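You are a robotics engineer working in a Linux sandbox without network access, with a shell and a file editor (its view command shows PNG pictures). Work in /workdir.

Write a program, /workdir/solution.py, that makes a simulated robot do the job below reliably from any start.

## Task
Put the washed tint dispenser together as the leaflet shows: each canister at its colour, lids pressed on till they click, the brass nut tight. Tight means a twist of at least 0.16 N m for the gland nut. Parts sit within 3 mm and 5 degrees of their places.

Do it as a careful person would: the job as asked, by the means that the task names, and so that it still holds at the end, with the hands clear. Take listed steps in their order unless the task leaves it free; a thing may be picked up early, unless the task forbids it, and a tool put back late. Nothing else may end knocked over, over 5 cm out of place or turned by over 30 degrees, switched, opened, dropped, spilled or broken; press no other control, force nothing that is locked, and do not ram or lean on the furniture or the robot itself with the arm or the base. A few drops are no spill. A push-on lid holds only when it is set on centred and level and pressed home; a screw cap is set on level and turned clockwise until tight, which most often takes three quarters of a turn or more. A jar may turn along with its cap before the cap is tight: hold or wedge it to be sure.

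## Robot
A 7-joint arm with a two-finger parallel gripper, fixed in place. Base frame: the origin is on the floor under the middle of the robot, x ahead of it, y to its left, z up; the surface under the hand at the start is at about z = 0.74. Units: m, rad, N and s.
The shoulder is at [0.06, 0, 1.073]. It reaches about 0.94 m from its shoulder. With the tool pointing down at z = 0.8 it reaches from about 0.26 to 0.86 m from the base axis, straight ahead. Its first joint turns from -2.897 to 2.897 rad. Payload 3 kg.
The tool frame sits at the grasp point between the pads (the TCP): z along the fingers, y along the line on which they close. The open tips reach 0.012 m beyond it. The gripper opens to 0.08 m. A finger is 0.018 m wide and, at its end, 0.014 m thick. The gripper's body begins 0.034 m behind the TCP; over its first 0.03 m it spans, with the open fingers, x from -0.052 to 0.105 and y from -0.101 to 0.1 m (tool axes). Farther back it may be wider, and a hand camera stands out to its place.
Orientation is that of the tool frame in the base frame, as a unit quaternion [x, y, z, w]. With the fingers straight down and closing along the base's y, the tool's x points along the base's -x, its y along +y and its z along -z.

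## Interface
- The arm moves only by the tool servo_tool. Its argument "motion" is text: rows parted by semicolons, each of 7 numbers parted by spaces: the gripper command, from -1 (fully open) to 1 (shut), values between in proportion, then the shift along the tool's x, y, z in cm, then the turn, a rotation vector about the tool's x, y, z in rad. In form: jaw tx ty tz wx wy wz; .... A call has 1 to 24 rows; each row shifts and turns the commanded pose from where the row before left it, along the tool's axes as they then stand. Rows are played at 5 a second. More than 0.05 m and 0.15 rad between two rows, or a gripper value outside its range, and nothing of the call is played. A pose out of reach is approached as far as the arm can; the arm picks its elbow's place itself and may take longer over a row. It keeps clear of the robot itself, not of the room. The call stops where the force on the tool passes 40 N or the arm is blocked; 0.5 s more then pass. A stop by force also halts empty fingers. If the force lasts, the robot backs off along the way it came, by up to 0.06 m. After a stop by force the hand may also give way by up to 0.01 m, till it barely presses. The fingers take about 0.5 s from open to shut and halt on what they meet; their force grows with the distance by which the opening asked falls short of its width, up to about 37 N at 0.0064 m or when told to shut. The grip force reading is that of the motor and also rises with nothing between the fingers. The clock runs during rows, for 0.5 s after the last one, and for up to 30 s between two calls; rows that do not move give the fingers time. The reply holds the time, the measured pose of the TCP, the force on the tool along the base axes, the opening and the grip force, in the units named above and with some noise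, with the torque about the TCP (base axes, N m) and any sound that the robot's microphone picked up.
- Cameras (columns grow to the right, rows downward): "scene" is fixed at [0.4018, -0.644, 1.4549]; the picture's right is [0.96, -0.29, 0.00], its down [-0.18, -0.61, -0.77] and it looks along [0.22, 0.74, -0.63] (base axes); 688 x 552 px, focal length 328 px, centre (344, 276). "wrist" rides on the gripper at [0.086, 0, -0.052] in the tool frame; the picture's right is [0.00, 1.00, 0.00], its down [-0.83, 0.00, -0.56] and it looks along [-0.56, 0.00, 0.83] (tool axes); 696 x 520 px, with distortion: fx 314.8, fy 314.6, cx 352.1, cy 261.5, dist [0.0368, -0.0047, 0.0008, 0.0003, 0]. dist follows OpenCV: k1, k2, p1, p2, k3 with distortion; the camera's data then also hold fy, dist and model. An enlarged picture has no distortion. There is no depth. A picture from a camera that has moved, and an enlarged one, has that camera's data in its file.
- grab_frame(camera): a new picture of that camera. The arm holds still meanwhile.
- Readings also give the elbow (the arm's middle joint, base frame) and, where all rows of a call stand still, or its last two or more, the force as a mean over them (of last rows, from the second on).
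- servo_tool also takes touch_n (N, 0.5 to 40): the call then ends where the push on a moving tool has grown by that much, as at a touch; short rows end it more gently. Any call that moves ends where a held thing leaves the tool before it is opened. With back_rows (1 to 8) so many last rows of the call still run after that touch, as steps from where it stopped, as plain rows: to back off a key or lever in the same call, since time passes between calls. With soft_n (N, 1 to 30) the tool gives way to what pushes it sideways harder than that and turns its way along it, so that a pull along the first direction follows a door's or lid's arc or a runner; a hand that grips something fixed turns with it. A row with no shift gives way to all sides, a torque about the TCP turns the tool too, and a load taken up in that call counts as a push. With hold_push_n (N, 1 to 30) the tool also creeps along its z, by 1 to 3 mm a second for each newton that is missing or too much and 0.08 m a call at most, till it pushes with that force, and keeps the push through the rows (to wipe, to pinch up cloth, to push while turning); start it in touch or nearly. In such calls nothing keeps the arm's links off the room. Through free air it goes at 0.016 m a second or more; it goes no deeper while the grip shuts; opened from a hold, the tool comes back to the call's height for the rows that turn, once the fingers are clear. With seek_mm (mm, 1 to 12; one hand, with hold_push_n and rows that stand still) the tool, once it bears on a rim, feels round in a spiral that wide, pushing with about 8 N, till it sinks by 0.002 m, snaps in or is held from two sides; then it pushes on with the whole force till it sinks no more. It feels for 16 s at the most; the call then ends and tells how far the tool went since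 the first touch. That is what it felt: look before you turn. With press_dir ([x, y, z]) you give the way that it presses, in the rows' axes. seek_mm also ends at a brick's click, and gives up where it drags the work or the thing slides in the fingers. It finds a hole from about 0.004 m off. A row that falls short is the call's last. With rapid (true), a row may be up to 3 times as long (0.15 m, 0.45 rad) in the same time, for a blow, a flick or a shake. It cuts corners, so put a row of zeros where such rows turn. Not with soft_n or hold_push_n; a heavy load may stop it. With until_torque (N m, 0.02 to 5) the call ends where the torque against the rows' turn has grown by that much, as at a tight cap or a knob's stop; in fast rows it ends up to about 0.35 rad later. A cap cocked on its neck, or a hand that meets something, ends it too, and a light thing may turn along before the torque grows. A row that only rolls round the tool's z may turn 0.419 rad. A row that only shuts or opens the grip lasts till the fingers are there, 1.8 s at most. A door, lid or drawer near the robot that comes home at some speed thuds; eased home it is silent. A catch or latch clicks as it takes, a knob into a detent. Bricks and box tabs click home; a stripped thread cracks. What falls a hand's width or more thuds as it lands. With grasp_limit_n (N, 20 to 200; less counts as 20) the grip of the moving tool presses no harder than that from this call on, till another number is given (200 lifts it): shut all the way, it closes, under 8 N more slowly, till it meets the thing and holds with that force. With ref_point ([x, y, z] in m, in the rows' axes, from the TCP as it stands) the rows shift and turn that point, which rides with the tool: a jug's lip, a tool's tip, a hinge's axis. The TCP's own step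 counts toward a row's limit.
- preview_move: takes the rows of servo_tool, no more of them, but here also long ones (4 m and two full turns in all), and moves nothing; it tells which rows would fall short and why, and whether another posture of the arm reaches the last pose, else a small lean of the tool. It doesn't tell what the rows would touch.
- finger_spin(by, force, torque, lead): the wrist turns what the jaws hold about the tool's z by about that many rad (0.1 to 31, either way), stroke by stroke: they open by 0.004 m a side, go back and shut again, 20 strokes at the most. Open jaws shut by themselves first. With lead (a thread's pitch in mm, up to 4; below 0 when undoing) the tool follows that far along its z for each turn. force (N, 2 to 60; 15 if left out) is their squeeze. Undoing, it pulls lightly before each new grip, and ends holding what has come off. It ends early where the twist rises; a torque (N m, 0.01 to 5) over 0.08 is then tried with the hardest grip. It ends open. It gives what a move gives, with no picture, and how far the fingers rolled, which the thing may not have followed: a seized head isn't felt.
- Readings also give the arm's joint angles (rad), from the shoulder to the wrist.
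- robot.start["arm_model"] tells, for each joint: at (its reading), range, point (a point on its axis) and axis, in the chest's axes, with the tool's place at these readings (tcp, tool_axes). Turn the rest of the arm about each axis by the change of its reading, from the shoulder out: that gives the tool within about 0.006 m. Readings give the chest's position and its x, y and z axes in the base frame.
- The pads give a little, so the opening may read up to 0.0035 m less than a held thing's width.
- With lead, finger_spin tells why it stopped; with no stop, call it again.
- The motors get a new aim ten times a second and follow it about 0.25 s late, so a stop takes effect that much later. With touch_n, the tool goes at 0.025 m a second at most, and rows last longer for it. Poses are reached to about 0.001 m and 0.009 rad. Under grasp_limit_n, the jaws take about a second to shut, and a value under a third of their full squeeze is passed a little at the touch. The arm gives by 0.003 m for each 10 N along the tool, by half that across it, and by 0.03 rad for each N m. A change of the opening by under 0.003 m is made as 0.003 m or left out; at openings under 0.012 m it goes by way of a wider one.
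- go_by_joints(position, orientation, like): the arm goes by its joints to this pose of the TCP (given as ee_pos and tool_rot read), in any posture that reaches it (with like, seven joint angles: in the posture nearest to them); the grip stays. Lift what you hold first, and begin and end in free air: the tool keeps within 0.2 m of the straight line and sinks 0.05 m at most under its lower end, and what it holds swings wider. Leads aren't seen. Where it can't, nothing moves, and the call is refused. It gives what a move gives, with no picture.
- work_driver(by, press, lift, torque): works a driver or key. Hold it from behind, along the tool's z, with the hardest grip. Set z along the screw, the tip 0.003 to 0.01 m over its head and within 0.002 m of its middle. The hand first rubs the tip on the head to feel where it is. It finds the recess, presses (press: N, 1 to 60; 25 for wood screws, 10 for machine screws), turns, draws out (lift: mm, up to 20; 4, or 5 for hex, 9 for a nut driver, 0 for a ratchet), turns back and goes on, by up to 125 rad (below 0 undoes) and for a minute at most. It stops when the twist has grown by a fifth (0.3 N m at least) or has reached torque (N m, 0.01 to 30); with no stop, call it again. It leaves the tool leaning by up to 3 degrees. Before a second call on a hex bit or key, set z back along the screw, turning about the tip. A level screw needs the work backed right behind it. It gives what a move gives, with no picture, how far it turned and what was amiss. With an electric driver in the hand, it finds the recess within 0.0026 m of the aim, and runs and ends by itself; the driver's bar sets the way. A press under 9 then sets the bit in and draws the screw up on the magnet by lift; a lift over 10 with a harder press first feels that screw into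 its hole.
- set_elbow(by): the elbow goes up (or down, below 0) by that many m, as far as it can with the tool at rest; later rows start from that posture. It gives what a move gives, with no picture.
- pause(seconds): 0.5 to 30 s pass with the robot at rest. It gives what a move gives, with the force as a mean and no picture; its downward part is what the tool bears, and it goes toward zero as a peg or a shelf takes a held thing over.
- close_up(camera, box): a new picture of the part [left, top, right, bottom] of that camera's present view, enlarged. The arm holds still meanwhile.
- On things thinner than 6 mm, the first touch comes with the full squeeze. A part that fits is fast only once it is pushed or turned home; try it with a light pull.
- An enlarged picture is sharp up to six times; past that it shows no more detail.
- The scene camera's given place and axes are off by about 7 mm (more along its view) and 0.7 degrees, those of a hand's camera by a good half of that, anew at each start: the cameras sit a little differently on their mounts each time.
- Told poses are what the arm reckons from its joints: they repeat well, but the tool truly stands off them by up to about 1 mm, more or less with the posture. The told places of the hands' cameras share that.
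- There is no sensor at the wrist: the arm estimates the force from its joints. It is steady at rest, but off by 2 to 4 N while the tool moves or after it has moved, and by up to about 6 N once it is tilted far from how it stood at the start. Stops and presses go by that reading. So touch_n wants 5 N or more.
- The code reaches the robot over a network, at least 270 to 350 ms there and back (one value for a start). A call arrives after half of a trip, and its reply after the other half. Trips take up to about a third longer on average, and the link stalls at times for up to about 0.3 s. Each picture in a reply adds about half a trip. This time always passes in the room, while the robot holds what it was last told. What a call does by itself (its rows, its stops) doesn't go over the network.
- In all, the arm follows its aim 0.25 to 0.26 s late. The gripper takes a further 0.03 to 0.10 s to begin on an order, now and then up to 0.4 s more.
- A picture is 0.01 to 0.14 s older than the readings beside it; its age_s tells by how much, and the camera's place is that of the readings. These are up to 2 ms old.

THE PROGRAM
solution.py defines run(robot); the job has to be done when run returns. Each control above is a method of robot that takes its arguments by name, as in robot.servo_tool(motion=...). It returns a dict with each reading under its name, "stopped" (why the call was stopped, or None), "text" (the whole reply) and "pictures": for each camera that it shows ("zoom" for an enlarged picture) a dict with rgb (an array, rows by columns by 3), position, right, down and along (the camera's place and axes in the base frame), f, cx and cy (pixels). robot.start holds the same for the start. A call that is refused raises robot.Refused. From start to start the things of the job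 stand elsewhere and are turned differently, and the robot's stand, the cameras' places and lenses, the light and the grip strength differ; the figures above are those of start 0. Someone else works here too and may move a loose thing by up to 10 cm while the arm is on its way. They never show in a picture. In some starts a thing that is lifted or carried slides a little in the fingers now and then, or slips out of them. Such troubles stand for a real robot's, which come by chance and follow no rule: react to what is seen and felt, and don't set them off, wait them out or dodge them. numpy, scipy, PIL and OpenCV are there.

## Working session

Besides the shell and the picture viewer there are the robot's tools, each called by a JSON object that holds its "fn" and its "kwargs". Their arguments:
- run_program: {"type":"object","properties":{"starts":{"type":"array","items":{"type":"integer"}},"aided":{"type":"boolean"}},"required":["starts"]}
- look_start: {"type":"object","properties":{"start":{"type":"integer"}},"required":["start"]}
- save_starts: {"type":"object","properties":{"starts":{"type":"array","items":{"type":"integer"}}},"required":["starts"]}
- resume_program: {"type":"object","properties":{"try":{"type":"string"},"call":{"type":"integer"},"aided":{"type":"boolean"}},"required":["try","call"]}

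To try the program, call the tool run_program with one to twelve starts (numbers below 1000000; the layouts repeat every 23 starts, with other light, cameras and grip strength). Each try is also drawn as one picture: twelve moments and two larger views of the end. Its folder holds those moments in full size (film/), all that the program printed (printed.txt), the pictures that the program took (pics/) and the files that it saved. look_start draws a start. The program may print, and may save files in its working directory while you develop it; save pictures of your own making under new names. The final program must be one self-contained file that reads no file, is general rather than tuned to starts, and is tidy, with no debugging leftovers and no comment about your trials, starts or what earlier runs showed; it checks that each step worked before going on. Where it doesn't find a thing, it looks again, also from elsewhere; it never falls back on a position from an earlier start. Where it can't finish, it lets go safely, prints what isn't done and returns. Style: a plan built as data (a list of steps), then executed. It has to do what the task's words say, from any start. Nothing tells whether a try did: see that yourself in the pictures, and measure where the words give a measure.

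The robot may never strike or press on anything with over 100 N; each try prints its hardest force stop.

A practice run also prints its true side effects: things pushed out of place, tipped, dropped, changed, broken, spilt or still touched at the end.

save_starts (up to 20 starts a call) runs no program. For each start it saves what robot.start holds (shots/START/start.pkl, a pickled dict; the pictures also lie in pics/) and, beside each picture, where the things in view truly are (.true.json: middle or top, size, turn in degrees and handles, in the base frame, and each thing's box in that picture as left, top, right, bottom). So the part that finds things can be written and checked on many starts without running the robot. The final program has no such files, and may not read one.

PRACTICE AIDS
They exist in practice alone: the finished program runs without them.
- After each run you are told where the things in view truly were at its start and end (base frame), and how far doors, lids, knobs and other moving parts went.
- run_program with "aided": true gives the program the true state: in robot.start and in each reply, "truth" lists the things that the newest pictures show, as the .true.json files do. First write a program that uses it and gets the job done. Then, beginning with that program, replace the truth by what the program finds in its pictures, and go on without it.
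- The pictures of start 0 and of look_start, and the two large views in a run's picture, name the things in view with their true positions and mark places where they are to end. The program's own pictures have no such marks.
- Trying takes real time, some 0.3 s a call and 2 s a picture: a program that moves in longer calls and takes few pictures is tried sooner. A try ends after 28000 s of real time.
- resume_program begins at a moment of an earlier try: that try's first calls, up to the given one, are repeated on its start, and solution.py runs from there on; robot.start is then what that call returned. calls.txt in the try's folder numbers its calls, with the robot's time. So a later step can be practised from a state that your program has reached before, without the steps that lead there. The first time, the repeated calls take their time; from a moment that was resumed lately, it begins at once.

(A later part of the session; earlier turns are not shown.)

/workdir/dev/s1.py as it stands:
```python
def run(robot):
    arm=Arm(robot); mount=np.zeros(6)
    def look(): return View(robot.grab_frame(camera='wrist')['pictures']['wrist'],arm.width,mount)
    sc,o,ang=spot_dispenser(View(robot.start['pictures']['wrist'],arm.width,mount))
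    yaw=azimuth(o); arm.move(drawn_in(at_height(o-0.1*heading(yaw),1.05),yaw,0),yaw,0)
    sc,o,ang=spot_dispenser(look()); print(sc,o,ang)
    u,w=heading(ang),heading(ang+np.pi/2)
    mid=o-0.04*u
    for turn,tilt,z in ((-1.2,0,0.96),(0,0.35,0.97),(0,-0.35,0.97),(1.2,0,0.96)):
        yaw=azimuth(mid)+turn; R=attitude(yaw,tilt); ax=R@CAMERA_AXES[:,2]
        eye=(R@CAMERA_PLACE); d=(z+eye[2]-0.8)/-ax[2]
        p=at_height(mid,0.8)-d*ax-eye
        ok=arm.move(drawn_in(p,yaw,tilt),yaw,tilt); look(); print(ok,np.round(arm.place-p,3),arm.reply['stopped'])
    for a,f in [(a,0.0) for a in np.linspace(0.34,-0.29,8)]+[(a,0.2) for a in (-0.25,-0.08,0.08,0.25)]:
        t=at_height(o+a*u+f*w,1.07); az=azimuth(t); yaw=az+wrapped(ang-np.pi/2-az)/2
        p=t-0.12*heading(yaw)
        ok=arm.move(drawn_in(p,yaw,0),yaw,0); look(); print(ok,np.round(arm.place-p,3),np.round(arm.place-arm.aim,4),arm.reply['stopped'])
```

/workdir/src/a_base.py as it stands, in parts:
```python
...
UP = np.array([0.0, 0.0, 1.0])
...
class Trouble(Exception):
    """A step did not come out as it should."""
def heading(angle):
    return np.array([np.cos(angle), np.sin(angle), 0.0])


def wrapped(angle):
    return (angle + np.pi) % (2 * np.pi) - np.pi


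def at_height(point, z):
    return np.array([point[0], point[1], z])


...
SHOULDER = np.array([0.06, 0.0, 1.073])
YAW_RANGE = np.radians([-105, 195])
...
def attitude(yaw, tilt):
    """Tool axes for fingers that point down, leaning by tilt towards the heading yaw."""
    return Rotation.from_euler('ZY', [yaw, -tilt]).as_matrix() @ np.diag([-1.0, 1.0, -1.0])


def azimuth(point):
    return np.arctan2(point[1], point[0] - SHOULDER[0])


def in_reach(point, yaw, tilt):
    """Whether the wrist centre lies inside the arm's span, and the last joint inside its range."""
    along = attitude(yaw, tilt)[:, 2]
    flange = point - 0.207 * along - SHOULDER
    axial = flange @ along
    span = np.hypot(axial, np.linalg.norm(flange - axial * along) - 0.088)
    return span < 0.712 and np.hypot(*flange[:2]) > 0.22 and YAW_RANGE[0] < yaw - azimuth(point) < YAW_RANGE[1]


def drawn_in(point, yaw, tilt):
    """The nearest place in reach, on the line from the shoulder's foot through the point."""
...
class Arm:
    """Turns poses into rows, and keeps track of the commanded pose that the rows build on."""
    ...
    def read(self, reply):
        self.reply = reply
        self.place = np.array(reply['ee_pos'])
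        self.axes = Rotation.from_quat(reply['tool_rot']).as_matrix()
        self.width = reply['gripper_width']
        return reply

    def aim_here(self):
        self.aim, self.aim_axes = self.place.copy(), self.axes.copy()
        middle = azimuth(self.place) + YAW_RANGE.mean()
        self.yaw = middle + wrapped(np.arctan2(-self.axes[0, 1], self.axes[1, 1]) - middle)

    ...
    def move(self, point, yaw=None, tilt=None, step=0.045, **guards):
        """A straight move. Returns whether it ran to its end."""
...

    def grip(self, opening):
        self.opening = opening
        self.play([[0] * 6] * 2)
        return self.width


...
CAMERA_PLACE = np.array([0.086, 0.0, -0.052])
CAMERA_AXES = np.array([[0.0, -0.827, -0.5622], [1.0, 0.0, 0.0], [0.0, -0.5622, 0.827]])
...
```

{"fn": "run_program", "kwargs": {"starts": [8,13], "aided": true}}

```text
start 8: the program ran to its end; ended at 45 s after 34 calls; force stops 0; side effects: none; picture: runs/015_start8/film.png
truly, at the start (base frame, m): red tint canister middle [0.511, 0.576, 0.777], turned 95.0 degrees; stirring paddle middle [0.639, 0.133, 0.794], turned -20.0 degrees; yellow tint canister middle [0.634, 0.658, 0.777], turned -128.0 degrees; stirring paddle middle [0.497, 0.293, 0.794], turned 84.0 degrees; blue tint canister middle [0.58, 0.504, 0.777], turned 159.0 degrees; stirring paddle middle [0.856, 0.042, 0.794], turned 28.0 degrees; pump plunger middle [0.714, 0.169, 0.801], turned -53.0 degrees; canister lid middle [0.39, 0.438, 0.746], turned 138.0 degrees; canister lid middle [0.517, 0.407, 0.746], turned 21.0 degrees; canister lid middle [0.605, 0.318, 0.746], turned 75.0 degrees; gland nut middle [0.686, 0.359, 0.747], turned -139.0 degrees
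truly, at the end (base frame, m): red tint canister middle [0.511, 0.576, 0.777], turned 95.0 degrees; stirring paddle middle [0.639, 0.133, 0.794], turned -20.0 degrees; yellow tint canister middle [0.634, 0.658, 0.777], turned -128.0 degrees; stirring paddle middle [0.497, 0.293, 0.794], turned 84.0 degrees; blue tint canister middle [0.58, 0.504, 0.777], turned 159.0 degrees; stirring paddle middle [0.856, 0.042, 0.794], turned 28.0 degrees; pump plunger middle [0.714, 0.169, 0.801], turned -53.0 degrees; canister lid middle [0.39, 0.438, 0.746], turned 138.0 degrees; canister lid middle [0.517, 0.407, 0.746], turned 21.0 degrees; canister lid middle [0.605, 0.318, 0.746], turned 75.0 degrees; gland nut middle [0.686, 0.359, 0.747], turned -139.0 degrees; short post middle [0.343, 0.562, 0.783], turned -45.0 degrees; short post middle [0.385, 0.605, 0.783], turned -45.0 degrees; long post middle [0.428, 0.647, 0.811], turned -45.0 degrees; post holder middle [0.407, 0.626, 0.75], turned -45.0 degrees; long post middle [0.47, 0.689, 0.811], turned -45.0 degrees
2.7393064498901367 [0.7285 0.4225 0.8   ] 2.3736477827122884
True [-0.    -0.     0.001] None
True [ 0.    -0.001  0.   ] None
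True [-0.079 -0.046 -0.001] None
True [ 0.    -0.    -0.001] None
True [0.    0.001 0.   ] [0.0001 0.0006 0.0003] None
True [ 0.001 -0.    -0.001] [ 0.0003 -0.0003 -0.0004] None
True [ 0.  0. -0.] [ 0.0001  0.0002 -0.0001] None
True [ 0.    -0.     0.001] [ 0.0002 -0.      0.0004] None
True [-0.     0.001  0.001] [-0.0001  0.0008  0.0004] None
True [ 0.    -0.001 -0.   ] [ 0.     -0.0006 -0.0001] None
True [ 0. -0. -0.] [ 0.     -0.     -0.0001] None
True [-0.02  -0.004  0.   ] [-0.0002  0.0003  0.0001] None
True [-0.    -0.001  0.   ] [-0.0003 -0.0003  0.0001] None
True [0. 0. 0.] [0.0002 0.     0.    ] None
True [-0.    -0.001  0.001] [-0.0001 -0.0003  0.0004] None
True [ 0.    -0.     0.001] [ 0.     -0.0003  0.0005] None

start 13: the program ran to its end; ended at 49 s after 34 calls; force stops 0; side effects: lights rocker1 was changed; picture: runs/015_start13/film.png
truly, at the start (base frame, m): red tint canister middle [0.823, -0.027, 0.777], turned -109.0 degrees; stirring paddle middle [0.323, 0.006, 0.794], turned 31.0 degrees; yellow tint canister middle [0.806, -0.188, 0.777], turned -71.0 degrees; stirring paddle middle [0.429, 0.305, 0.794], turned -60.0 degrees; blue tint canister middle [0.762, 0.075, 0.777], turned -161.0 degrees; stirring paddle middle [0.415, 0.047, 0.794], turned 120.0 degrees; pump plunger middle [0.438, 0.16, 0.801], turned -159.0 degrees; canister lid middle [0.72, 0.251, 0.746], turned -14.0 degrees; canister lid middle [0.74, 0.162, 0.746], turned -4.0 degrees; canister lid middle [0.643, 0.13, 0.746], turned 101.0 degrees; gland nut middle [0.476, 0.086, 0.747], turned -180.0 degrees; plunger holder middle [0.438, 0.16, 0.755], turned -159.0 degrees; leaflet middle [0.514, -0.217, 0.873], turned 172.0 degrees
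truly, at the end (base frame, m): red tint canister middle [0.823, -0.027, 0.777], turned -109.0 degrees; stirring paddle middle [0.323, 0.006, 0.794], turned 31.0 degrees; yellow tint canister middle [0.806, -0.188, 0.777], turned -71.0 degrees; stirring paddle middle [0.429, 0.305, 0.794], turned -60.0 degrees; blue tint canister middle [0.762, 0.075, 0.777], turned -161.0 degrees; stirring paddle middle [0.415, 0.047, 0.794], turned 120.0 degrees; pump plunger middle [0.438, 0.16, 0.801], turned -159.0 degrees; canister lid middle [0.72, 0.251, 0.746], turned -14.0 degrees; canister lid middle [0.74, 0.162, 0.746], turned -4.0 degrees; canister lid middle [0.643, 0.13, 0.746], turned 101.0 degrees; gland nut middle [0.476, 0.086, 0.747], turned -180.0 degrees; short post middle [0.955, 0.16, 0.783], turned -180.0 degrees; short post middle [0.955, 0.1, 0.783], turned -180.0 degrees; long post middle [0.955, 0.04, 0.811], turned -180.0 degrees; post holder middle [0.955, 0.07, 0.75], turned 180.0 degrees; long post middle [0.955, -0.02, 0.811], turned -180.0 degrees
2.8311100006103516 [ 0.583 -0.017  0.8  ] 0.0
True [0. 0. 0.] None
True [ 0.006  0.002 -0.001] None
True [ 0.004 -0.003 -0.001] None
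True [ 0.001 -0.002 -0.001] None
True [-0.011 -0.005 -0.002] [ 0.0008 -0.0023 -0.0009] None
True [ 0.001 -0.003 -0.001] [ 0.0004 -0.0017 -0.0007] None
True [ 0.    -0.001  0.   ] [ 0.0002 -0.0007  0.    ] None
True [ 0.001 -0.    -0.   ] [ 0.0003 -0.0001 -0.0002] None
True [ 0.001 -0.001  0.001] [ 0.0007 -0.0004  0.0004] None
False [ 0.061  0.001 -0.   ] [0. 0. 0.] stopped in row 3: the arm was blocked (forearm on something outside); the commanded pose is now the measured one
False [0.136 0.001 0.001] [0. 0. 0.] stopped in row 2: the arm was blocked; the commanded pose is now the measured one
False [ 0.151  0.012 -0.   ] [0. 0. 0.] stopped in row 4: the arm was blocked (forearm on something outside); the commanded pose is now the measured one
True [ 0.     0.001 -0.   ] [ 0.0001  0.0003 -0.0002] None
True [ 0. -0. -0.] [ 0.0003 -0.0001 -0.0002] None
True [ 0.001  0.001 -0.001] [ 0.0004  0.0003 -0.0004] None
True [-0.    -0.     0.001] [-0.0001 -0.      0.0004] None
```

View /workdir/runs/015_start13/film.png

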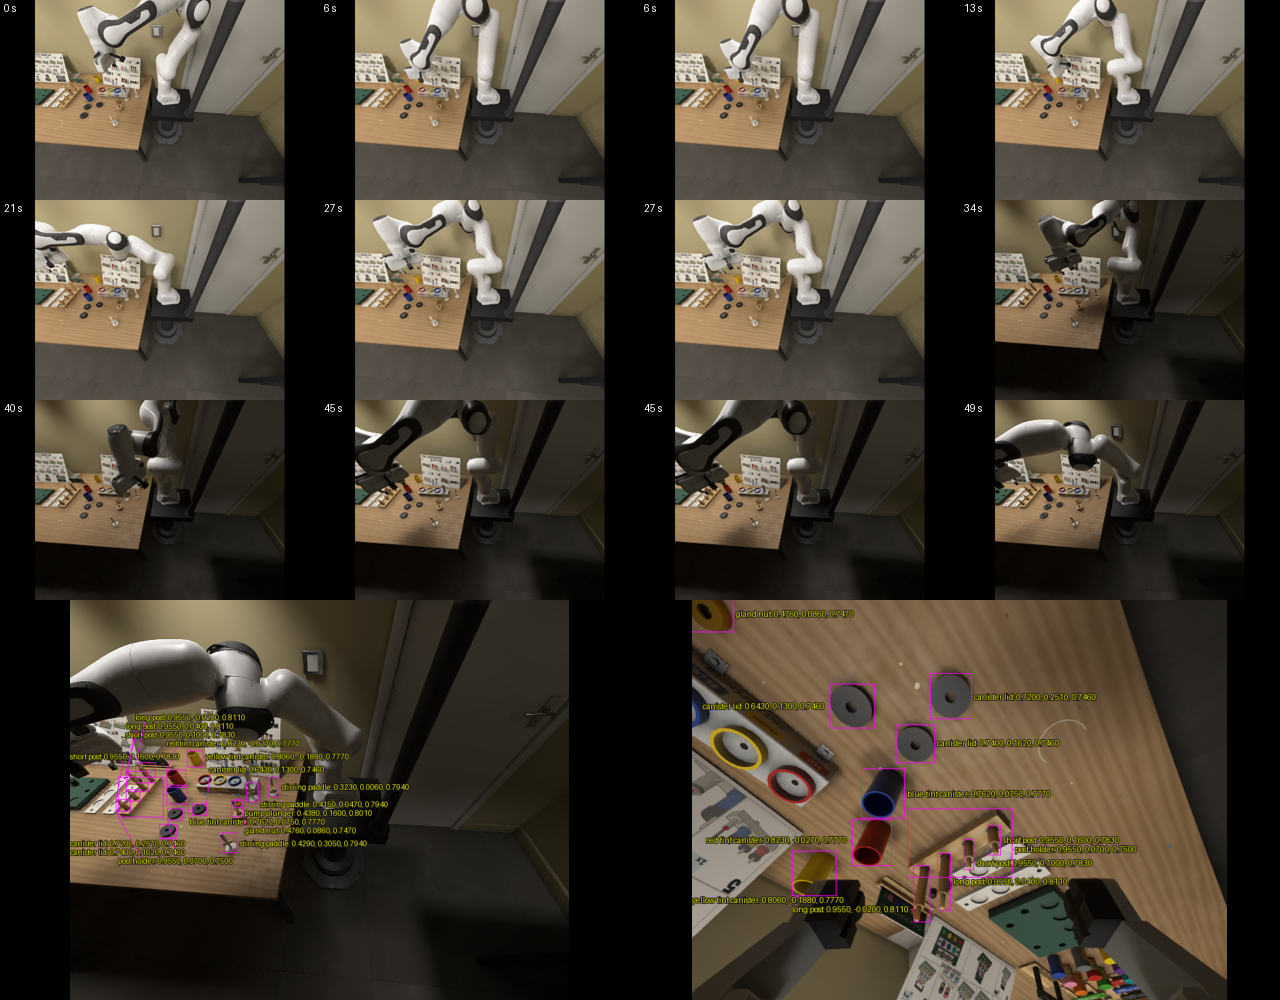

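```bash
cd /workdir && cat runs/015_start13/calls.txt | cut -c1-220; ls runs/015_start13/film runs/015_start13/pics | head -80
```

```text
1 2.1 s servo_tool
2 2.4 s grab_frame
3 6.1 s servo_tool
4 6.4 s grab_frame
5 10.1 s servo_tool
6 10.5 s grab_frame
7 12.8 s servo_tool
8 13.1 s grab_frame
9 16.6 s servo_tool
10 17.0 s grab_frame
11 21.4 s servo_tool
12 21.8 s grab_frame
13 23.4 s servo_tool
14 23.8 s grab_frame
15 25.4 s servo_tool
16 25.9 s grab_frame
17 27.4 s servo_tool
18 27.8 s grab_frame
19 29.3 s servo_tool
20 29.7 s grab_frame
21 31.2 s servo_tool
22 31.6 s grab_frame
23 33.9 s servo_tool
24 34.3 s grab_frame
25 37.0 s servo_tool
26 37.4 s grab_frame
27 39.7 s servo_tool
28 40.1 s grab_frame
29 42.0 s servo_tool
30 42.4 s grab_frame
31 45.2 s servo_tool
32 45.6 s grab_frame
33 48.5 s servo_tool
34 48.9 s grab_frame
runs/015_start13/film:
00_0s.png
01_6s.png
02_6s.png
03_13s.png
04_21s.png
05_27s.png
06_27s.png
07_34s.png
08_40s.png
09_45s.png
10_45s.png
11_49s.png

runs/015_start13/pics:
000_scene.json
000_scene.png
000_wrist.json
000_wrist.png
002_wrist.json
002_wrist.png
005_wrist.json
005_wrist.png
007_wrist.json
007_wrist.png
010_wrist.json
010_wrist.png
012_wrist.json
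012_wrist.png
015_wrist.json
015_wrist.png
017_wrist.json
017_wrist.png
019_wrist.json
019_wrist.png
022_wrist.json
022_wrist.png
024_wrist.json
024_wrist.png
026_wrist.json
026_wrist.png
029_wrist.json
029_wrist.png
031_wrist.json
031_wrist.png
034_wrist.json
034_wrist.png
036_wrist.json
036_wrist.png
039_wrist.json
039_wrist.png
041_wrist.json
041_wrist.png
```

```bash
cd /workdir && cat > dev/s2.py <<'EOF'
def run(robot):
    arm=Arm(robot)
    def st(tag): r=arm.reply; print(tag,r['time'],r['ee_pos'],'q',r['joint angles'],'el',r['elbow'],r['stopped'])
    st('start')
    def mv(p,rel,tilt=0):
        p=np.array(p); arm.move(p,azimuth(p)+rel,tilt); st(f'mv {rel}')
    def el(by=0.3):
        arm.read(robot.set_elbow(by=by)); st('  elbow'); print('     ',arm.reply['text'][:150].replace('\n',' | '), np.round(arm.place-arm.aim,4))
    mv([0.45,0.1,1.02],0); mv([0.45,0.1,1.02],-1.2); mv([0.45,0.1,1.02],0); mv([0.45,0.1,1.02],1.2); mv([0.45,0.1,1.02],0)
    mv([0.45,0.1,1.02],3.0); mv([0.45,0.1,1.02],0)
    mv([0.75,0.1,1.02],0); mv([0.75,0.1,1.02],1.2); mv([0.45,0.1,1.02],1.2); el(); mv([0.45,0.1,1.02],0); el()
    mv([0.45,0.4,1.02],0); mv([0.45,0.1,1.02],0); mv([0.34,0.1,1.02],0); el(); el()
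EOF
cat src/a_base.py dev/s2.py > solution.py
```

```text
(no output)
```

{"fn": "run_program", "kwargs": {"starts": [5], "aided": true}}

```text
start 5: the program ran to its end; ended at 49 s after 18 calls; force stops 0; side effects: none; picture: runs/016_start5/film.png
truly, at the start (base frame, m): red tint canister middle [0.691, 0.116, 0.777], turned -102.0 degrees; stirring paddle middle [0.646, -0.332, 0.794], turned -149.0 degrees; yellow tint canister middle [0.836, 0.021, 0.777], turned -21.0 degrees; stirring paddle middle [0.72, -0.283, 0.794], turned 138.0 degrees; blue tint canister middle [0.707, -0.032, 0.777], turned -79.0 degrees; stirring paddle middle [0.581, -0.189, 0.794], turned 176.0 degrees; pump plunger middle [0.845, -0.386, 0.801], turned -80.0 degrees; canister lid middle [0.512, 0.021, 0.746], turned -70.0 degrees; canister lid middle [0.517, -0.109, 0.746], turned 41.0 degrees; canister lid middle [0.671, -0.159, 0.746], turned -27.0 degrees; gland nut middle [0.558, -0.261, 0.747], turned 105.0 degrees
truly, at the end (base frame, m): red tint canister middle [0.691, 0.116, 0.777], turned -102.0 degrees; stirring paddle middle [0.646, -0.332, 0.794], turned -149.0 degrees; yellow tint canister middle [0.836, 0.021, 0.777], turned -21.0 degrees; stirring paddle middle [0.72, -0.283, 0.794], turned 138.0 degrees; blue tint canister middle [0.707, -0.032, 0.777], turned -79.0 degrees; stirring paddle middle [0.581, -0.189, 0.794], turned 176.0 degrees; pump plunger middle [0.845, -0.386, 0.801], turned -80.0 degrees; canister lid middle [0.512, 0.021, 0.746], turned -70.0 degrees; canister lid middle [0.517, -0.109, 0.746], turned 41.0 degrees; canister lid middle [0.671, -0.159, 0.746], turned -27.0 degrees; gland nut middle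 [0.558, -0.261, 0.747], turned 105.0 degrees; short post middle [0.64, 0.205, 0.783], turned -90.0 degrees; short post middle [0.7, 0.205, 0.783], turned -90.0 degrees
99] el [0.0219, -0.0089, 1.3971] None
mv 0 13.5 [0.45, 0.1002, 1.0195] q [0.065, -0.38, 0.185, 2.606, 0.087, 0.915, -0.065] el [0.017, 0.0121, 1.396] None
mv 3.0 19.2 [0.45, 0.0998, 1.0197] q [0.513, -0.387, -0.262, 2.604, -0.122, 0.918, -2.904] el [0.031, -0.0409, 1.3959] None
mv 0 24.9 [0.4501, 0.1001, 1.0198] q [0.058, -0.384, 0.19, 2.608, 0.094, 0.911, -0.066] el [0.0159, 0.0129, 1.396] None
mv 0 28.1 [0.7495, 0.1007, 1.0216] q [0.03, 0.506, 0.145, 1.489, -0.073, 1.15, 0.035] el [0.284, 0.018, 1.31] None
mv 1.2 30.9 [0.7503, 0.1002, 1.02] q [-0.136, 0.534, 0.358, 1.48, -0.194, 1.164, -1.091] el [0.289, -0.0019, 1.3061] None
mv 1.2 34.0 [0.45, 0.1004, 1.0196] q [-0.134, -0.403, 0.384, 2.602, 0.178, 0.925, -1.34] el [0.0111, 0.0379, 1.394] None
  elbow 35.2 [0.45, 0.1004, 1.0196] q [-0.134, -0.401, 0.384, 2.602, 0.178, 0.925, -1.34] el [0.0111, 0.0379, 1.394] None
      time: 35.2 | ee_pos: [0.45, 0.1004, 1.0196] | tool_rot: [-0.665, 0.747, -0.002, -0.002] | force: [0.4, 0.6, 0.7] | ft_torque: [-0.04, 0.13, -0.06] | gripper_wid [ 0.      0.0002 -0.0002]
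mv 0 38.1 [0.45, 0.1007, 1.0192] q [-0.339, -0.447, 0.581, 2.601, 0.302, 0.942, -0.23] el [0.005, 0.0671, 1.3879] None
  elbow 39.5 [0.4498, 0.1008, 1.0191] q [-0.194, -0.412, 0.44, 2.604, 0.22, 0.925, -0.171] el [0.0091, 0.0461, 1.392] None
      time: 39.5 | ee_pos: [0.4498, 0.1008, 1.0191] | tool_rot: [-0.125, 0.992, 0.002, 0.001] | force: [-1.1, 0.4, 0.6] | ft_torque: [-0.09, -0.05, -0.33] | gripper_w [-0.0002  0.0005 -0.0006]
mv 0 42.1 [0.45, 0.4005, 1.0185] q [0.054, 0.122, 0.763, 2.096, -0.106, 0.962, 0.077] el [0.155, 0.062, 1.379] None
mv 0 44.5 [0.4498, 0.0992, 1.0197] q [-0.185, -0.415, 0.429, 2.606, 0.213, 0.923, -0.171] el [0.009, 0.045, 1.392] None
mv 0 46.0 [0.34, 0.1003, 1.0189] q [-0.03, -0.819, 0.389, 2.882, 0.321, 1.063, -0.258] el [-0.1178, 0.037, 1.3441] None
  elbow 47.3 [0.3405, 0.1004, 1.0191] q [0.054, -0.794, 0.304, 2.883, 0.246, 1.047, -0.197] el [-0.1111, 0.015, 1.3511] None
      time: 47.3 | ee_pos: [0.3405, 0.1004, 1.0191] | tool_rot: [-0.169, 0.986, -0.001, -0.002] | force: [-1.0, 0.2, -0.7] | ft_torque: [0.11, -0.14, -0.12] | gripper [ 0.0005  0.0003 -0.0005]
  elbow 48.7 [0.3407, 0.1004, 1.0195] q [0.215, -0.771, 0.136, 2.887, 0.108, 1.028, -0.084] el [-0.1001, -0.024, 1.3569] None
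      time: 48.7 | ee_pos: [0.3407, 0.1004, 1.0195] | tool_rot: [-0.169, 0.986, -0.001, -0.002] | force: [-0.1, 0.4, -0.4] | ft_torque: [-0.07, 0.08, -0.16] | gripper [ 0.0007  0.0003 -0.0001]
```

```bash
cd /workdir && head -8 runs/016_start5/printed.txt; cat > dev/s3.py <<'EOF'
def run(robot):
    arm=Arm(robot)
    def st(tag): r=arm.reply; print(tag,r['time'],r['ee_pos'],'q',r['joint angles'],'el',r['elbow'],r['stopped'])
    def mv(p,rel,tilt=0):
        p=np.array(p); arm.move(p,azimuth(p)+rel,tilt); st(f'mv {rel}')
    def gj(p,rel,tilt=0):
        p=np.array(p); yaw=azimuth(p)+rel; q=arm.reply['joint angles']
        like=[azimuth(p),q[1],0,q[3],0,q[5],-rel]
        try: arm.read(robot.go_by_joints(position=list(map(float,p)),orientation=list(map(float,Rotation.from_matrix(attitude(yaw,tilt)).as_quat())),like=list(map(float,like))))
        except robot.Refused as e: print('refused',e); return
        arm.aim_here(); arm.tilt=tilt; st(f'  gj {rel}'); print('    ',{k:v for k,v in arm.reply.items() if k not in robot.start and k!='truth'})
    mv([0.75,0.1,1.02],0); mv([0.75,0.1,1.02],-1.2); mv([0.45,0.1,1.02],-1.2);  mv([0.45,0.1,1.02],0); gj([0.45,0.1,1.02],0)
    gj([0.8,-0.1,1.0],1.0); gj([0.36,0.0,1.02],-1.0); gj([0.5,0.3,1.02],3.0); gj([0.9,0.1,1.02],0,0.5); gj([0.5,0.0,1.02],0.7,0.3)
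EOF
cat src/a_base.py dev/s3.py > solution.py
```

```text
start 0.0 [0.418, -0.0724, 1.0759] q [-0.182, -0.574, -0.017, 2.615, -0.007, 1.101, -0.192] el [-0.041, 0.0171, 1.3831] None
mv 0 1.9 [0.4498, 0.1004, 1.0202] q [0.042, -0.386, 0.209, 2.608, 0.096, 0.911, -0.077] el [0.015, 0.0151, 1.3961] None
mv -1.2 4.8 [0.4499, 0.0999, 1.0197] q [-0.147, -0.405, 0.393, 2.602, 0.188, 0.927, 1.052] el [0.0109, 0.0391, 1.3941] None
mv 0 7.7 [0.4499, 0.0998, 1.02] q [0.056, -0.382, 0.194, 2.606, 0.091, 0.916, -0.073] el [0.016, 0.0132, 1.3959] None
mv 1.2 10.6 [0.45, 0.1003, 1.0198] q [0.248, -0.375, 0.005, 2.608, 0.0, 0.909, -1.199] el [0.0219, -0.0089, 1.3971] None
mv 0 13.5 [0.45, 0.1002, 1.0195] q [0.065, -0.38, 0.185, 2.606, 0.087, 0.915, -0.065] el [0.017, 0.0121, 1.396] None
mv 3.0 19.2 [0.45, 0.0998, 1.0197] q [0.513, -0.387, -0.262, 2.604, -0.122, 0.918, -2.904] el [0.031, -0.0409, 1.3959] None
mv 0 24.9 [0.4501, 0.1001, 1.0198] q [0.058, -0.384, 0.19, 2.608, 0.094, 0.911, -0.066] el [0.0159, 0.0129, 1.396] None
```

{"fn": "run_program", "kwargs": {"starts": [5], "aided": true}}

```text
start 5: the program ran to its end; ended at 31 s after 10 calls; force stops 0; side effects: none; picture: runs/017_start5/film.png
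truly, at the start (base frame, m): red tint canister middle [0.691, 0.116, 0.777], turned -102.0 degrees; stirring paddle middle [0.646, -0.332, 0.794], turned -149.0 degrees; yellow tint canister middle [0.836, 0.021, 0.777], turned -21.0 degrees; stirring paddle middle [0.72, -0.283, 0.794], turned 138.0 degrees; blue tint canister middle [0.707, -0.032, 0.777], turned -79.0 degrees; stirring paddle middle [0.581, -0.189, 0.794], turned 176.0 degrees; pump plunger middle [0.845, -0.386, 0.801], turned -80.0 degrees; canister lid middle [0.512, 0.021, 0.746], turned -70.0 degrees; canister lid middle [0.517, -0.109, 0.746], turned 41.0 degrees; canister lid middle [0.671, -0.159, 0.746], turned -27.0 degrees; gland nut middle [0.558, -0.261, 0.747], turned 105.0 degrees
truly, at the end (base frame, m): red tint canister middle [0.691, 0.116, 0.777], turned -102.0 degrees; stirring paddle middle [0.646, -0.332, 0.794], turned -149.0 degrees; yellow tint canister middle [0.836, 0.021, 0.777], turned -21.0 degrees; stirring paddle middle [0.72, -0.283, 0.794], turned 138.0 degrees; blue tint canister middle [0.707, -0.032, 0.777], turned -79.0 degrees; stirring paddle middle [0.581, -0.189, 0.794], turned 176.0 degrees; pump plunger middle [0.845, -0.386, 0.801], turned -80.0 degrees; canister lid middle [0.512, 0.021, 0.746], turned -70.0 degrees; canister lid middle [0.517, -0.109, 0.746], turned 41.0 degrees; canister lid middle [0.671, -0.159, 0.746], turned -27.0 degrees; gland nut middle [0.558, -0.261, 0.747], turned 105.0 degrees; short post middle [0.64, 0.205, 0.783], turned -90.0 degrees; short post middle [0.7, 0.205, 0.783], turned -90.0 degrees; long post middle [0.76, 0.205, 0.811], turned -90.0 degrees; post holder middle [0.73, 0.205, 0.75], turned -90.0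 degrees; long post middle [0.82, 0.205, 0.811], turned -90.0 degrees
mv 0 3.3 [0.7499, 0.1, 1.0207] q [0.024, 0.508, 0.152, 1.491, -0.082, 1.147, 0.049] el [0.284, 0.0181, 1.3101] None
mv -1.2 7.0 [0.7503, 0.0997, 1.0196] q [0.166, 0.508, -0.03, 1.487, 0.021, 1.148, 1.183] el [0.2829, 0.0351, 1.3091] None
mv -1.2 10.1 [0.4504, 0.1012, 1.021] q [0.229, -0.374, 0.026, 2.601, 0.01, 0.916, 1.196] el [0.022, -0.007, 1.3968] None
mv 0 13.1 [0.4507, 0.1005, 1.0207] q [0.398, -0.377, -0.145, 2.602, -0.068, 0.915, 0.054] el [0.027, -0.027, 1.3972] None
  gj 0 14.4 [0.4507, 0.1005, 1.0207] q [0.257, -0.374, -0.005, 2.602, -0.003, 0.913, 0.003] el [0.023, -0.01, 1.3971] None
     {}
  gj 1.0 18.6 [0.8006, -0.1002, 1.0003] q [-0.133, 0.719, -0.002, 1.189, 0.005, 1.236, -1.005] el [0.3278, -0.036, 1.2569] None
     {}
refused it found no way there; nothing moved
  gj 3.0 22.7 [0.4996, 0.3008, 1.0198] q [0.497, 0.012, 0.103, 2.194, 0.002, 0.932, -3.002] el [0.1309, 0.048, 1.388] None
     {}
  gj 0 27.8 [0.8999, 0.1005, 1.0203] q [0.14, 0.799, -0.03, 1.175, 0.031, 0.67, -0.012] el [0.342, 0.037, 1.234] None
     {}
  gj 0.7 31.3 [0.5005, 0.0003, 1.0204] q [-0.808, -0.464, 0.756, 2.609, 0.77, 0.803, -1.304] el [0.0401, 0.1031, 1.382] None
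     {}
```

```bash
cd /workdir && cat > dev/s4.py <<'EOF'
def run(robot):
    arm=Arm(robot)
    def st(tag):
        r=arm.reply; W=arm.place-0.207*arm.axes[:,2]-SHOULDER; W/=np.linalg.norm(W); e=np.array(r['elbow'])-SHOULDER; side=np.cross(UP,W); side/=np.linalg.norm(side)
        print(tag,r['ee_pos'],'q',r['joint angles'],'el',r['elbow'],'sw %.0f'%np.degrees(np.arctan2(e@side,e@np.cross(W,side))),r['stopped'])
    o=np.array([0.583,-0.017,0.8]); ang=0
    u,w=heading(ang),heading(ang+np.pi/2)
    mid=o-0.04*u
    for turn,tilt,z in ((-1.2,0,0.96),(0,0.35,0.97),(0,-0.35,0.97),(1.2,0,0.96)):
        yaw=azimuth(mid)+turn; R=attitude(yaw,tilt); ax=R@CAMERA_AXES[:,2]
        eye=(R@CAMERA_PLACE); d=(z+eye[2]-0.8)/-ax[2]
        p=at_height(mid,0.8)-d*ax-eye
        ok=arm.move(drawn_in(p,yaw,tilt),yaw,tilt); st('cal')
    for a,f in [(a,0.0) for a in np.linspace(0.34,-0.29,8)]+[(a,0.2) for a in (-0.25,-0.08,0.08,0.25)]:
        t=at_height(o+a*u+f*w,1.07); az=azimuth(t); yaw=az+wrapped(ang-np.pi/2-az)/2
        p=t-0.12*heading(yaw)
        ok=arm.move(drawn_in(p,yaw,0),yaw,0); st('sv')
EOF
cat src/a_base.py dev/s4.py > solution.py
```

```text
(no output)
```

{"fn": "run_program", "kwargs": {"starts": [8], "aided": true}}

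```text
start 8: the program ran to its end; ended at 35 s after 16 calls; force stops 0; side effects: none; picture: runs/018_start8/film.png
truly, at the start (base frame, m): red tint canister middle [0.511, 0.576, 0.777], turned 95.0 degrees; stirring paddle middle [0.639, 0.133, 0.794], turned -20.0 degrees; yellow tint canister middle [0.634, 0.658, 0.777], turned -128.0 degrees; stirring paddle middle [0.497, 0.293, 0.794], turned 84.0 degrees; blue tint canister middle [0.58, 0.504, 0.777], turned 159.0 degrees; stirring paddle middle [0.856, 0.042, 0.794], turned 28.0 degrees; pump plunger middle [0.714, 0.169, 0.801], turned -53.0 degrees; canister lid middle [0.39, 0.438, 0.746], turned 138.0 degrees; canister lid middle [0.517, 0.407, 0.746], turned 21.0 degrees; canister lid middle [0.605, 0.318, 0.746], turned 75.0 degrees; gland nut middle [0.686, 0.359, 0.747], turned -139.0 degrees
truly, at the end (base frame, m): red tint canister middle [0.511, 0.576, 0.777], turned 95.0 degrees; stirring paddle middle [0.639, 0.133, 0.794], turned -20.0 degrees; yellow tint canister middle [0.634, 0.658, 0.777], turned -128.0 degrees; stirring paddle middle [0.497, 0.293, 0.794], turned 84.0 degrees; blue tint canister middle [0.58, 0.504, 0.777], turned 159.0 degrees; stirring paddle middle [0.856, 0.042, 0.794], turned 28.0 degrees; pump plunger middle [0.714, 0.169, 0.801], turned -53.0 degrees; canister lid middle [0.39, 0.438, 0.746], turned 138.0 degrees; canister lid middle [0.517, 0.407, 0.746], turned 21.0 degrees; canister lid middle [0.605, 0.318, 0.746], turned 75.0 degrees; gland nut middle [0.686, 0.359, 0.747], turned -139.0 degrees; plunger holder middle [0.714, 0.169, 0.755], turned -53.0 degrees; leaflet middle [0.9, 0.52, 0.873], turned -44.0 degrees
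cal [0.5239, 0.0376, 0.9599] q [-0.108, -0.08, 0.19, 2.48, 0.019, 0.738, 1.307] el [0.1167, 0.0102, 1.394] sw 1 None
cal [0.3839, -0.0093, 0.9696] q [0.634, -0.963, -0.911, 3.033, -1.134, 0.773, 0.784] el [-0.087, -0.1892, 1.295] sw -37 None
cal [0.5464, -0.0198, 0.9691] q [1.866, -0.52, -1.805, 2.089, -0.45, 1.342, 0.377] el [0.187, -0.143, 1.3381] sw -30 None
cal [0.5208, -0.072, 0.9584] q [1.356, -0.77, -1.461, 2.407, -0.913, 1.072, -0.66] el [0.0951, -0.226, 1.306] sw -45 None
sv [0.8295, 0.063, 1.0688] q [2.864, -1.101, -2.042, 0.653, -0.925, 1.688, 1.11] el [0.3668, -0.011, 1.1829] sw -51 None
sv [0.7502, 0.0662, 1.0686] q [2.395, -0.939, -1.785, 1.375, -0.913, 1.517, 1.346] el [0.3101, -0.121, 1.2449] sw -56 None
sv [0.6599, 0.0675, 1.0698] q [2.056, -0.852, -1.574, 1.794, -0.864, 1.421, 1.45] el [0.2441, -0.1719, 1.2812] sw -53 None
sv [0.5698, 0.0678, 1.07] q [1.742, -0.857, -1.328, 2.122, -0.84, 1.377, 1.546] el [0.1781, -0.2088, 1.2951] sw -52 None
sv [0.4804, 0.0693, 1.0707] q [1.491, -0.96, -1.094, 2.393, -0.827, 1.401, 1.635] el [0.114, -0.2419, 1.285] sw -53 None
sv [0.3895, 0.0694, 1.0703] q [1.304, -1.124, -0.888, 2.628, -0.78, 1.478, 1.716] el [0.053, -0.27, 1.256] sw -54 None
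sv [0.3008, 0.0694, 1.0708] q [1.166, -1.347, -0.689, 2.831, -0.667, 1.587, 1.784] el [-0.0081, -0.2908, 1.2051] sw -53 None
sv [0.2622, 0.0948, 1.0704] q [1.14, -1.353, -0.552, 2.897, -0.534, 1.56, 1.836] el [-0.023, -0.284, 1.21] sw -44 None
sv [0.2275, 0.2389, 1.0698] q [1.538, -0.967, -0.508, 2.782, -0.433, 1.29, 1.848] el [0.0931, -0.22, 1.312] sw -28 None
sv [0.4028, 0.2502, 1.07] q [1.593, -0.586, -0.873, 2.438, -0.48, 1.157, 1.606] el [0.1259, -0.129, 1.3649] sw -28 None
sv [0.567, 0.2553, 1.0695] q [1.73, 0.241, -1.339, 1.986, 0.264, 1.117, 0.918] el [0.1242, 0.1049, 1.3751] sw 15 None
sv [0.7389, 0.2577, 1.0701] q [0.925, 0.782, -0.911, 1.189, 0.597, 1.435, 0.764] el [0.268, 0.167, 1.2618] sw 36 None
```

```bash
cd /workdir && cat > dev/s4.py <<'EOF'
def run(robot):
    arm=Arm(robot)
    def st(tag):
        r=arm.reply; W=arm.place-0.207*arm.axes[:,2]-SHOULDER; W/=np.linalg.norm(W); e=np.array(r['elbow'])-SHOULDER; side=np.cross(UP,W); side/=np.linalg.norm(side)
        print(tag,r['time'],r['ee_pos'],'q',r['joint angles'],'el',r['elbow'],'sw %.0f'%np.degrees(np.arctan2(e@side,e@np.cross(W,side))),r['stopped'])
    def mv(p,rel,tilt=0):
        p=np.array(p); arm.move(p,azimuth(p)+rel,tilt); st(f'mv {rel} {tilt}')
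    def el(by=0.3):
        arm.read(robot.set_elbow(by=by)); st('  elbow')
    mv([0.52,0.04,0.97],-1.2); mv([0.38,0,0.97],0,0.35); mv([0.52,-0.07,0.97],1.2); el(); el(); el()
    mv([0.5,0,1.02],0); mv([0.5,0,1.02],1.5,0.4); el(); mv([0.75,0,1.02],1.5,0.4); mv([0.5,0,1.02],-1.5,0.4); el(); mv([0.5,0,1.02],0,0)
    mv([0.4,0.3,1.02],0); mv([0.38,0,1.02],0,-0.3); mv([0.33,0,1.02],0,-0.4); mv([0.33,0,0.86],0,-0.4); mv([0.33,0,1.02],0,-0.4); mv([0.5,0,1.02],0.8,-0.4)
    mv([0.7,0.4,1.02],3,0); mv([0.7,-0.2,1.02],-1.5,0);  mv([0.43,0,1.02],1.5,0);  mv([0.43,0,0.87],1.5,0)
EOF
cat src/a_base.py dev/s4.py > solution.py
```

```text
(no output)
```

{"fn": "run_program", "kwargs": {"starts": [8], "aided": true}}

```text
start 8: the program ran to its end; ended at 73 s after 26 calls; force stops 0; side effects: none; picture: runs/019_start8/film.png
truly, at the start (base frame, m): red tint canister middle [0.511, 0.576, 0.777], turned 95.0 degrees; stirring paddle middle [0.639, 0.133, 0.794], turned -20.0 degrees; yellow tint canister middle [0.634, 0.658, 0.777], turned -128.0 degrees; stirring paddle middle [0.497, 0.293, 0.794], turned 84.0 degrees; blue tint canister middle [0.58, 0.504, 0.777], turned 159.0 degrees; stirring paddle middle [0.856, 0.042, 0.794], turned 28.0 degrees; pump plunger middle [0.714, 0.169, 0.801], turned -53.0 degrees; canister lid middle [0.39, 0.438, 0.746], turned 138.0 degrees; canister lid middle [0.517, 0.407, 0.746], turned 21.0 degrees; canister lid middle [0.605, 0.318, 0.746], turned 75.0 degrees; gland nut middle [0.686, 0.359, 0.747], turned -139.0 degrees
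truly, at the end (base frame, m): red tint canister middle [0.511, 0.576, 0.777], turned 95.0 degrees; stirring paddle middle [0.639, 0.133, 0.794], turned -20.0 degrees; yellow tint canister middle [0.634, 0.658, 0.777], turned -128.0 degrees; stirring paddle middle [0.497, 0.293, 0.794], turned 84.0 degrees; blue tint canister middle [0.58, 0.504, 0.777], turned 159.0 degrees; stirring paddle middle [0.856, 0.042, 0.794], turned 28.0 degrees; pump plunger middle [0.714, 0.169, 0.801], turned -53.0 degrees; canister lid middle [0.39, 0.438, 0.746], turned 138.0 degrees; canister lid middle [0.517, 0.407, 0.746], turned 21.0 degrees; canister lid middle [0.605, 0.318, 0.746], turned 75.0 degrees; gland nut middle [0.686, 0.359, 0.747], turned -139.0 degrees; plunger holder middle [0.714, 0.169, 0.755], turned -53.0 degrees
 [0.5211, -0.0719, 0.9693] q [0.162, -0.096, -0.318, 2.464, -0.044, 0.773, -1.15] el [0.111, -0.0177, 1.395] sw -2 None
  elbow 14.4 [0.5211, -0.0719, 0.9693] q [0.162, -0.096, -0.318, 2.464, -0.044, 0.773, -1.15] el [0.111, -0.0177, 1.395] sw -2 None
mv 0 0 17.1 [0.5013, -0.0011, 1.0191] q [0.122, -0.255, -0.122, 2.492, -0.04, 0.904, 0.042] el [0.0612, -0.0101, 1.399] sw -2 None
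mv 1.5 0.4 21.1 [0.5015, -0.0012, 1.02] q [0.469, -0.281, -0.586, 2.494, 0.311, 0.918, -1.785] el [0.0611, -0.0509, 1.3961] sw -9 None
  elbow 22.2 [0.5015, -0.0009, 1.0198] q [0.469, -0.283, -0.586, 2.496, 0.311, 0.916, -1.784] el [0.0611, -0.0509, 1.3961] sw -9 None
mv 1.5 0.4 24.4 [0.7512, -0.0012, 1.0187] q [0.318, 0.562, -0.538, 1.504, 0.714, 1.274, -1.913] el [0.2901, 0.0311, 1.3031] sw 18 None
mv -1.5 0.4 30.1 [0.501, 0.0003, 1.0187] q [0.604, -0.255, -0.457, 2.471, -0.607, 1.031, 2.023] el [0.074, -0.0338, 1.3971] sw -7 None
  elbow 31.4 [0.501, 0.0, 1.019] q [0.604, -0.255, -0.459, 2.471, -0.607, 1.031, 2.019] el [0.074, -0.035, 1.3971] sw -7 None
mv 0 0 35.3 [0.501, 0.0004, 1.0191] q [0.986, -0.436, -0.956, 2.473, -0.426, 0.977, 0.326] el [0.066, -0.1131, 1.3802] sw -21 None
mv 0 0 37.7 [0.4003, 0.3, 1.0197] q [1.417, -0.274, -0.679, 2.445, -0.216, 0.927, 0.169] el [0.1079, -0.032, 1.395] sw -11 None
mv 0 -0.3 40.2 [0.3806, -0.0005, 1.0194] q [0.885, -0.681, -0.834, 2.611, -0.417, 1.367, 0.405] el [0.0089, -0.1589, 1.353] sw -30 None
mv 0 -0.4 41.5 [0.3306, -0.0003, 1.0204] q [0.827, -0.773, -0.777, 2.681, -0.393, 1.499, 0.436] el [-0.018, -0.1711, 1.34] sw -32 None
mv 0 -0.4 43.2 [0.3297, -0.0004, 0.8603] q [1.061, -0.337, -1.169, 2.841, -0.407, 0.906, 0.305] el [0.0898, -0.1018, 1.3819] sw -18 None
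mv 0 -0.4 44.9 [0.3299, -0.0007, 1.0194] q [0.829, -0.78, -0.782, 2.684, -0.394, 1.497, 0.433] el [-0.019, -0.172, 1.339] sw -32 None
mv 0.8 -0.4 47.4 [0.5001, 0.0007, 1.0201] q [1.302, -0.206, -1.155, 2.258, -0.428, 1.337, -0.44] el [0.1241, -0.0512, 1.3889] sw -11 None
mv 3 0 54.2 [0.7004, 0.3996, 1.0193] q [0.836, 0.789, -0.461, 1.094, 0.332, 1.325, -3.143] el [0.2719, 0.1801, 1.243] sw 20 None
mv -1.5 0 64.4 [0.7004, -0.1998, 1.0196] q [0.646, 0.977, -1.384, 1.56, 0.965, 1.422, 0.993] el [0.3249, 0.098, 1.2369] sw 57 None
mv 1.5 0 71.4 [0.4299, -0.0005, 1.0196] q [2.257, 0.731, -2.283, 2.667, 0.613, 1.086, -1.991] el [0.0, 0.172, 1.344] sw 32 None
mv 1.5 0 73.0 [0.4297, -0.0, 0.8702] q [1.95, 0.283, -1.82, 2.791, 0.59, 0.499, -1.916] el [0.109, 0.093, 1.3821] sw 17 None
```

```bash
cd /workdir && python - <<'EOF'
s=open('src/a_base.py').read()
s=s.replace("return span < 0.712 and np.hypot(*flange[:2]) > 0.22 and YAW_RANGE[0] < yaw - azimuth(point) < YAW_RANGE[1]",
"return 0.27 < span < 0.712 and np.hypot(*flange[:2]) > 0.29 and YAW_RANGE[0] < yaw - azimuth(point) < YAW_RANGE[1]")
s=s.replace('''    def grip(self, opening):''','''    def right_elbow(self):
        """Brings the elbow back over the line from shoulder to hand, for it wanders sideways on long moves."""
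        joints = np.array(self.reply['joint angles'])
        if abs(joints[2]) < 0.35:
            return
        model, goal = self.robot.start['arm_model'], Rotation.from_matrix(self.aim_axes)

        def miss(angles):
            place, axes = np.array(model['tcp']), Rotation.from_matrix(np.transpose(model['tool_axes']))
            for angle, point, axis in zip((angles - model['at'])[::-1], model['point'][::-1], model['axis'][::-1]):
                turn = Rotation.from_rotvec(angle * np.array(axis))
                place, axes = point + turn.apply(place - point), turn * axes
            return np.r_[place + self.reply['chest position'] - self.aim, (axes * goal.inv()).as_rotvec(), angles[2]]

        seed = [azimuth(self.aim), joints[1], 0, joints[3], 0, joints[5], azimuth(self.aim) - self.yaw]
        try:
            self.read(self.robot.go_by_joints(position=self.aim.tolist(), orientation=goal.as_quat().tolist(),
                                              like=least_squares(miss, seed).x.tolist()))
        except self.robot.Refused:
            self.read(self.robot.set_elbow(by=0.3))

    def travel(self, point, yaw, tilt):
        """A move through free air, in legs."""
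        start, goal = np.r_[self.aim, self.yaw, self.tilt], np.r_[point, yaw, tilt]
        legs = int(max(abs(yaw - self.yaw) / 1.6, np.linalg.norm(point - self.aim) / 0.45)) + 1
        for leg in np.linspace(start, goal, legs + 1)[1:]:
            if not self.move(drawn_in(leg[:3], *leg[3:]), *leg[3:]):
                raise Trouble('the arm met something on its way')
            self.right_elbow()

    def grip(self, opening):''')
open('src/a_base.py','w').write(s)
s=open('dev/s1.py').read()
s=s.replace("arm.move(drawn_in(at_height(o-0.1*heading(yaw),1.05),yaw,0),yaw,0)","arm.travel(at_height(o-0.1*heading(yaw),1.05),yaw,0)")
s=s.replace("ok=arm.move(drawn_in(p,yaw,tilt),yaw,tilt); look(); print(ok,np.round(arm.place-p,3),arm.reply['stopped'])","arm.travel(p,yaw,tilt); look(); st()")
s=s.replace("ok=arm.move(drawn_in(p,yaw,0),yaw,0); look(); print(ok,np.round(arm.place-p,3),np.round(arm.place-arm.aim,4),arm.reply['stopped'])","arm.travel(p,yaw,0); look(); st()")
s=s.replace("    def look()","    def st(): print('%.2f/%.3f'%(arm.reply['joint angles'][2],np.linalg.norm(arm.place-arm.aim)),end=' ')\n    def look()")
s=s.replace("print(sc,o,ang)","print(sc,o,ang); np.save('base.npy',np.r_[o,ang])")
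open('dev/s1.py','w').write(s)
EOF
cat src/a_base.py dev/s1.py > solution.py; python -c "
import pickle,numpy as np
from scipy.spatial.transform import Rotation as R
for s in (1,6,20):
  st=pickle.load(open(f'shots/{s}/start.pkl','rb')); print(st['arm_model']['tool_axes'], R.from_quat(st['tool_rot']).as_matrix().round(4).tolist())"
```

```text
[[-1.0, 0.0, -0.0006], [0.0, 1.0, -0.001], [0.0006, -0.001, -1.0]] [[-1.0, 0.0, 0.0], [0.0, 1.0, -0.002], [-0.0, -0.002, -1.0]]
[[-1.0, 0.0, -0.0001], [0.0, 1.0, -0.0002], [0.0001, -0.0002, -1.0]] [[-1.0, 0.0, 0.0], [0.0, 1.0, 0.0], [0.0, 0.0, -1.0]]
[[-1.0, -0.0013, 0.0025], [-0.0013, 1.0, 0.0018], [-0.0025, 0.0018, -1.0]] [[-1.0, -0.002, -0.002], [-0.002, 1.0, 0.002], [0.002, 0.002, -1.0]]
```

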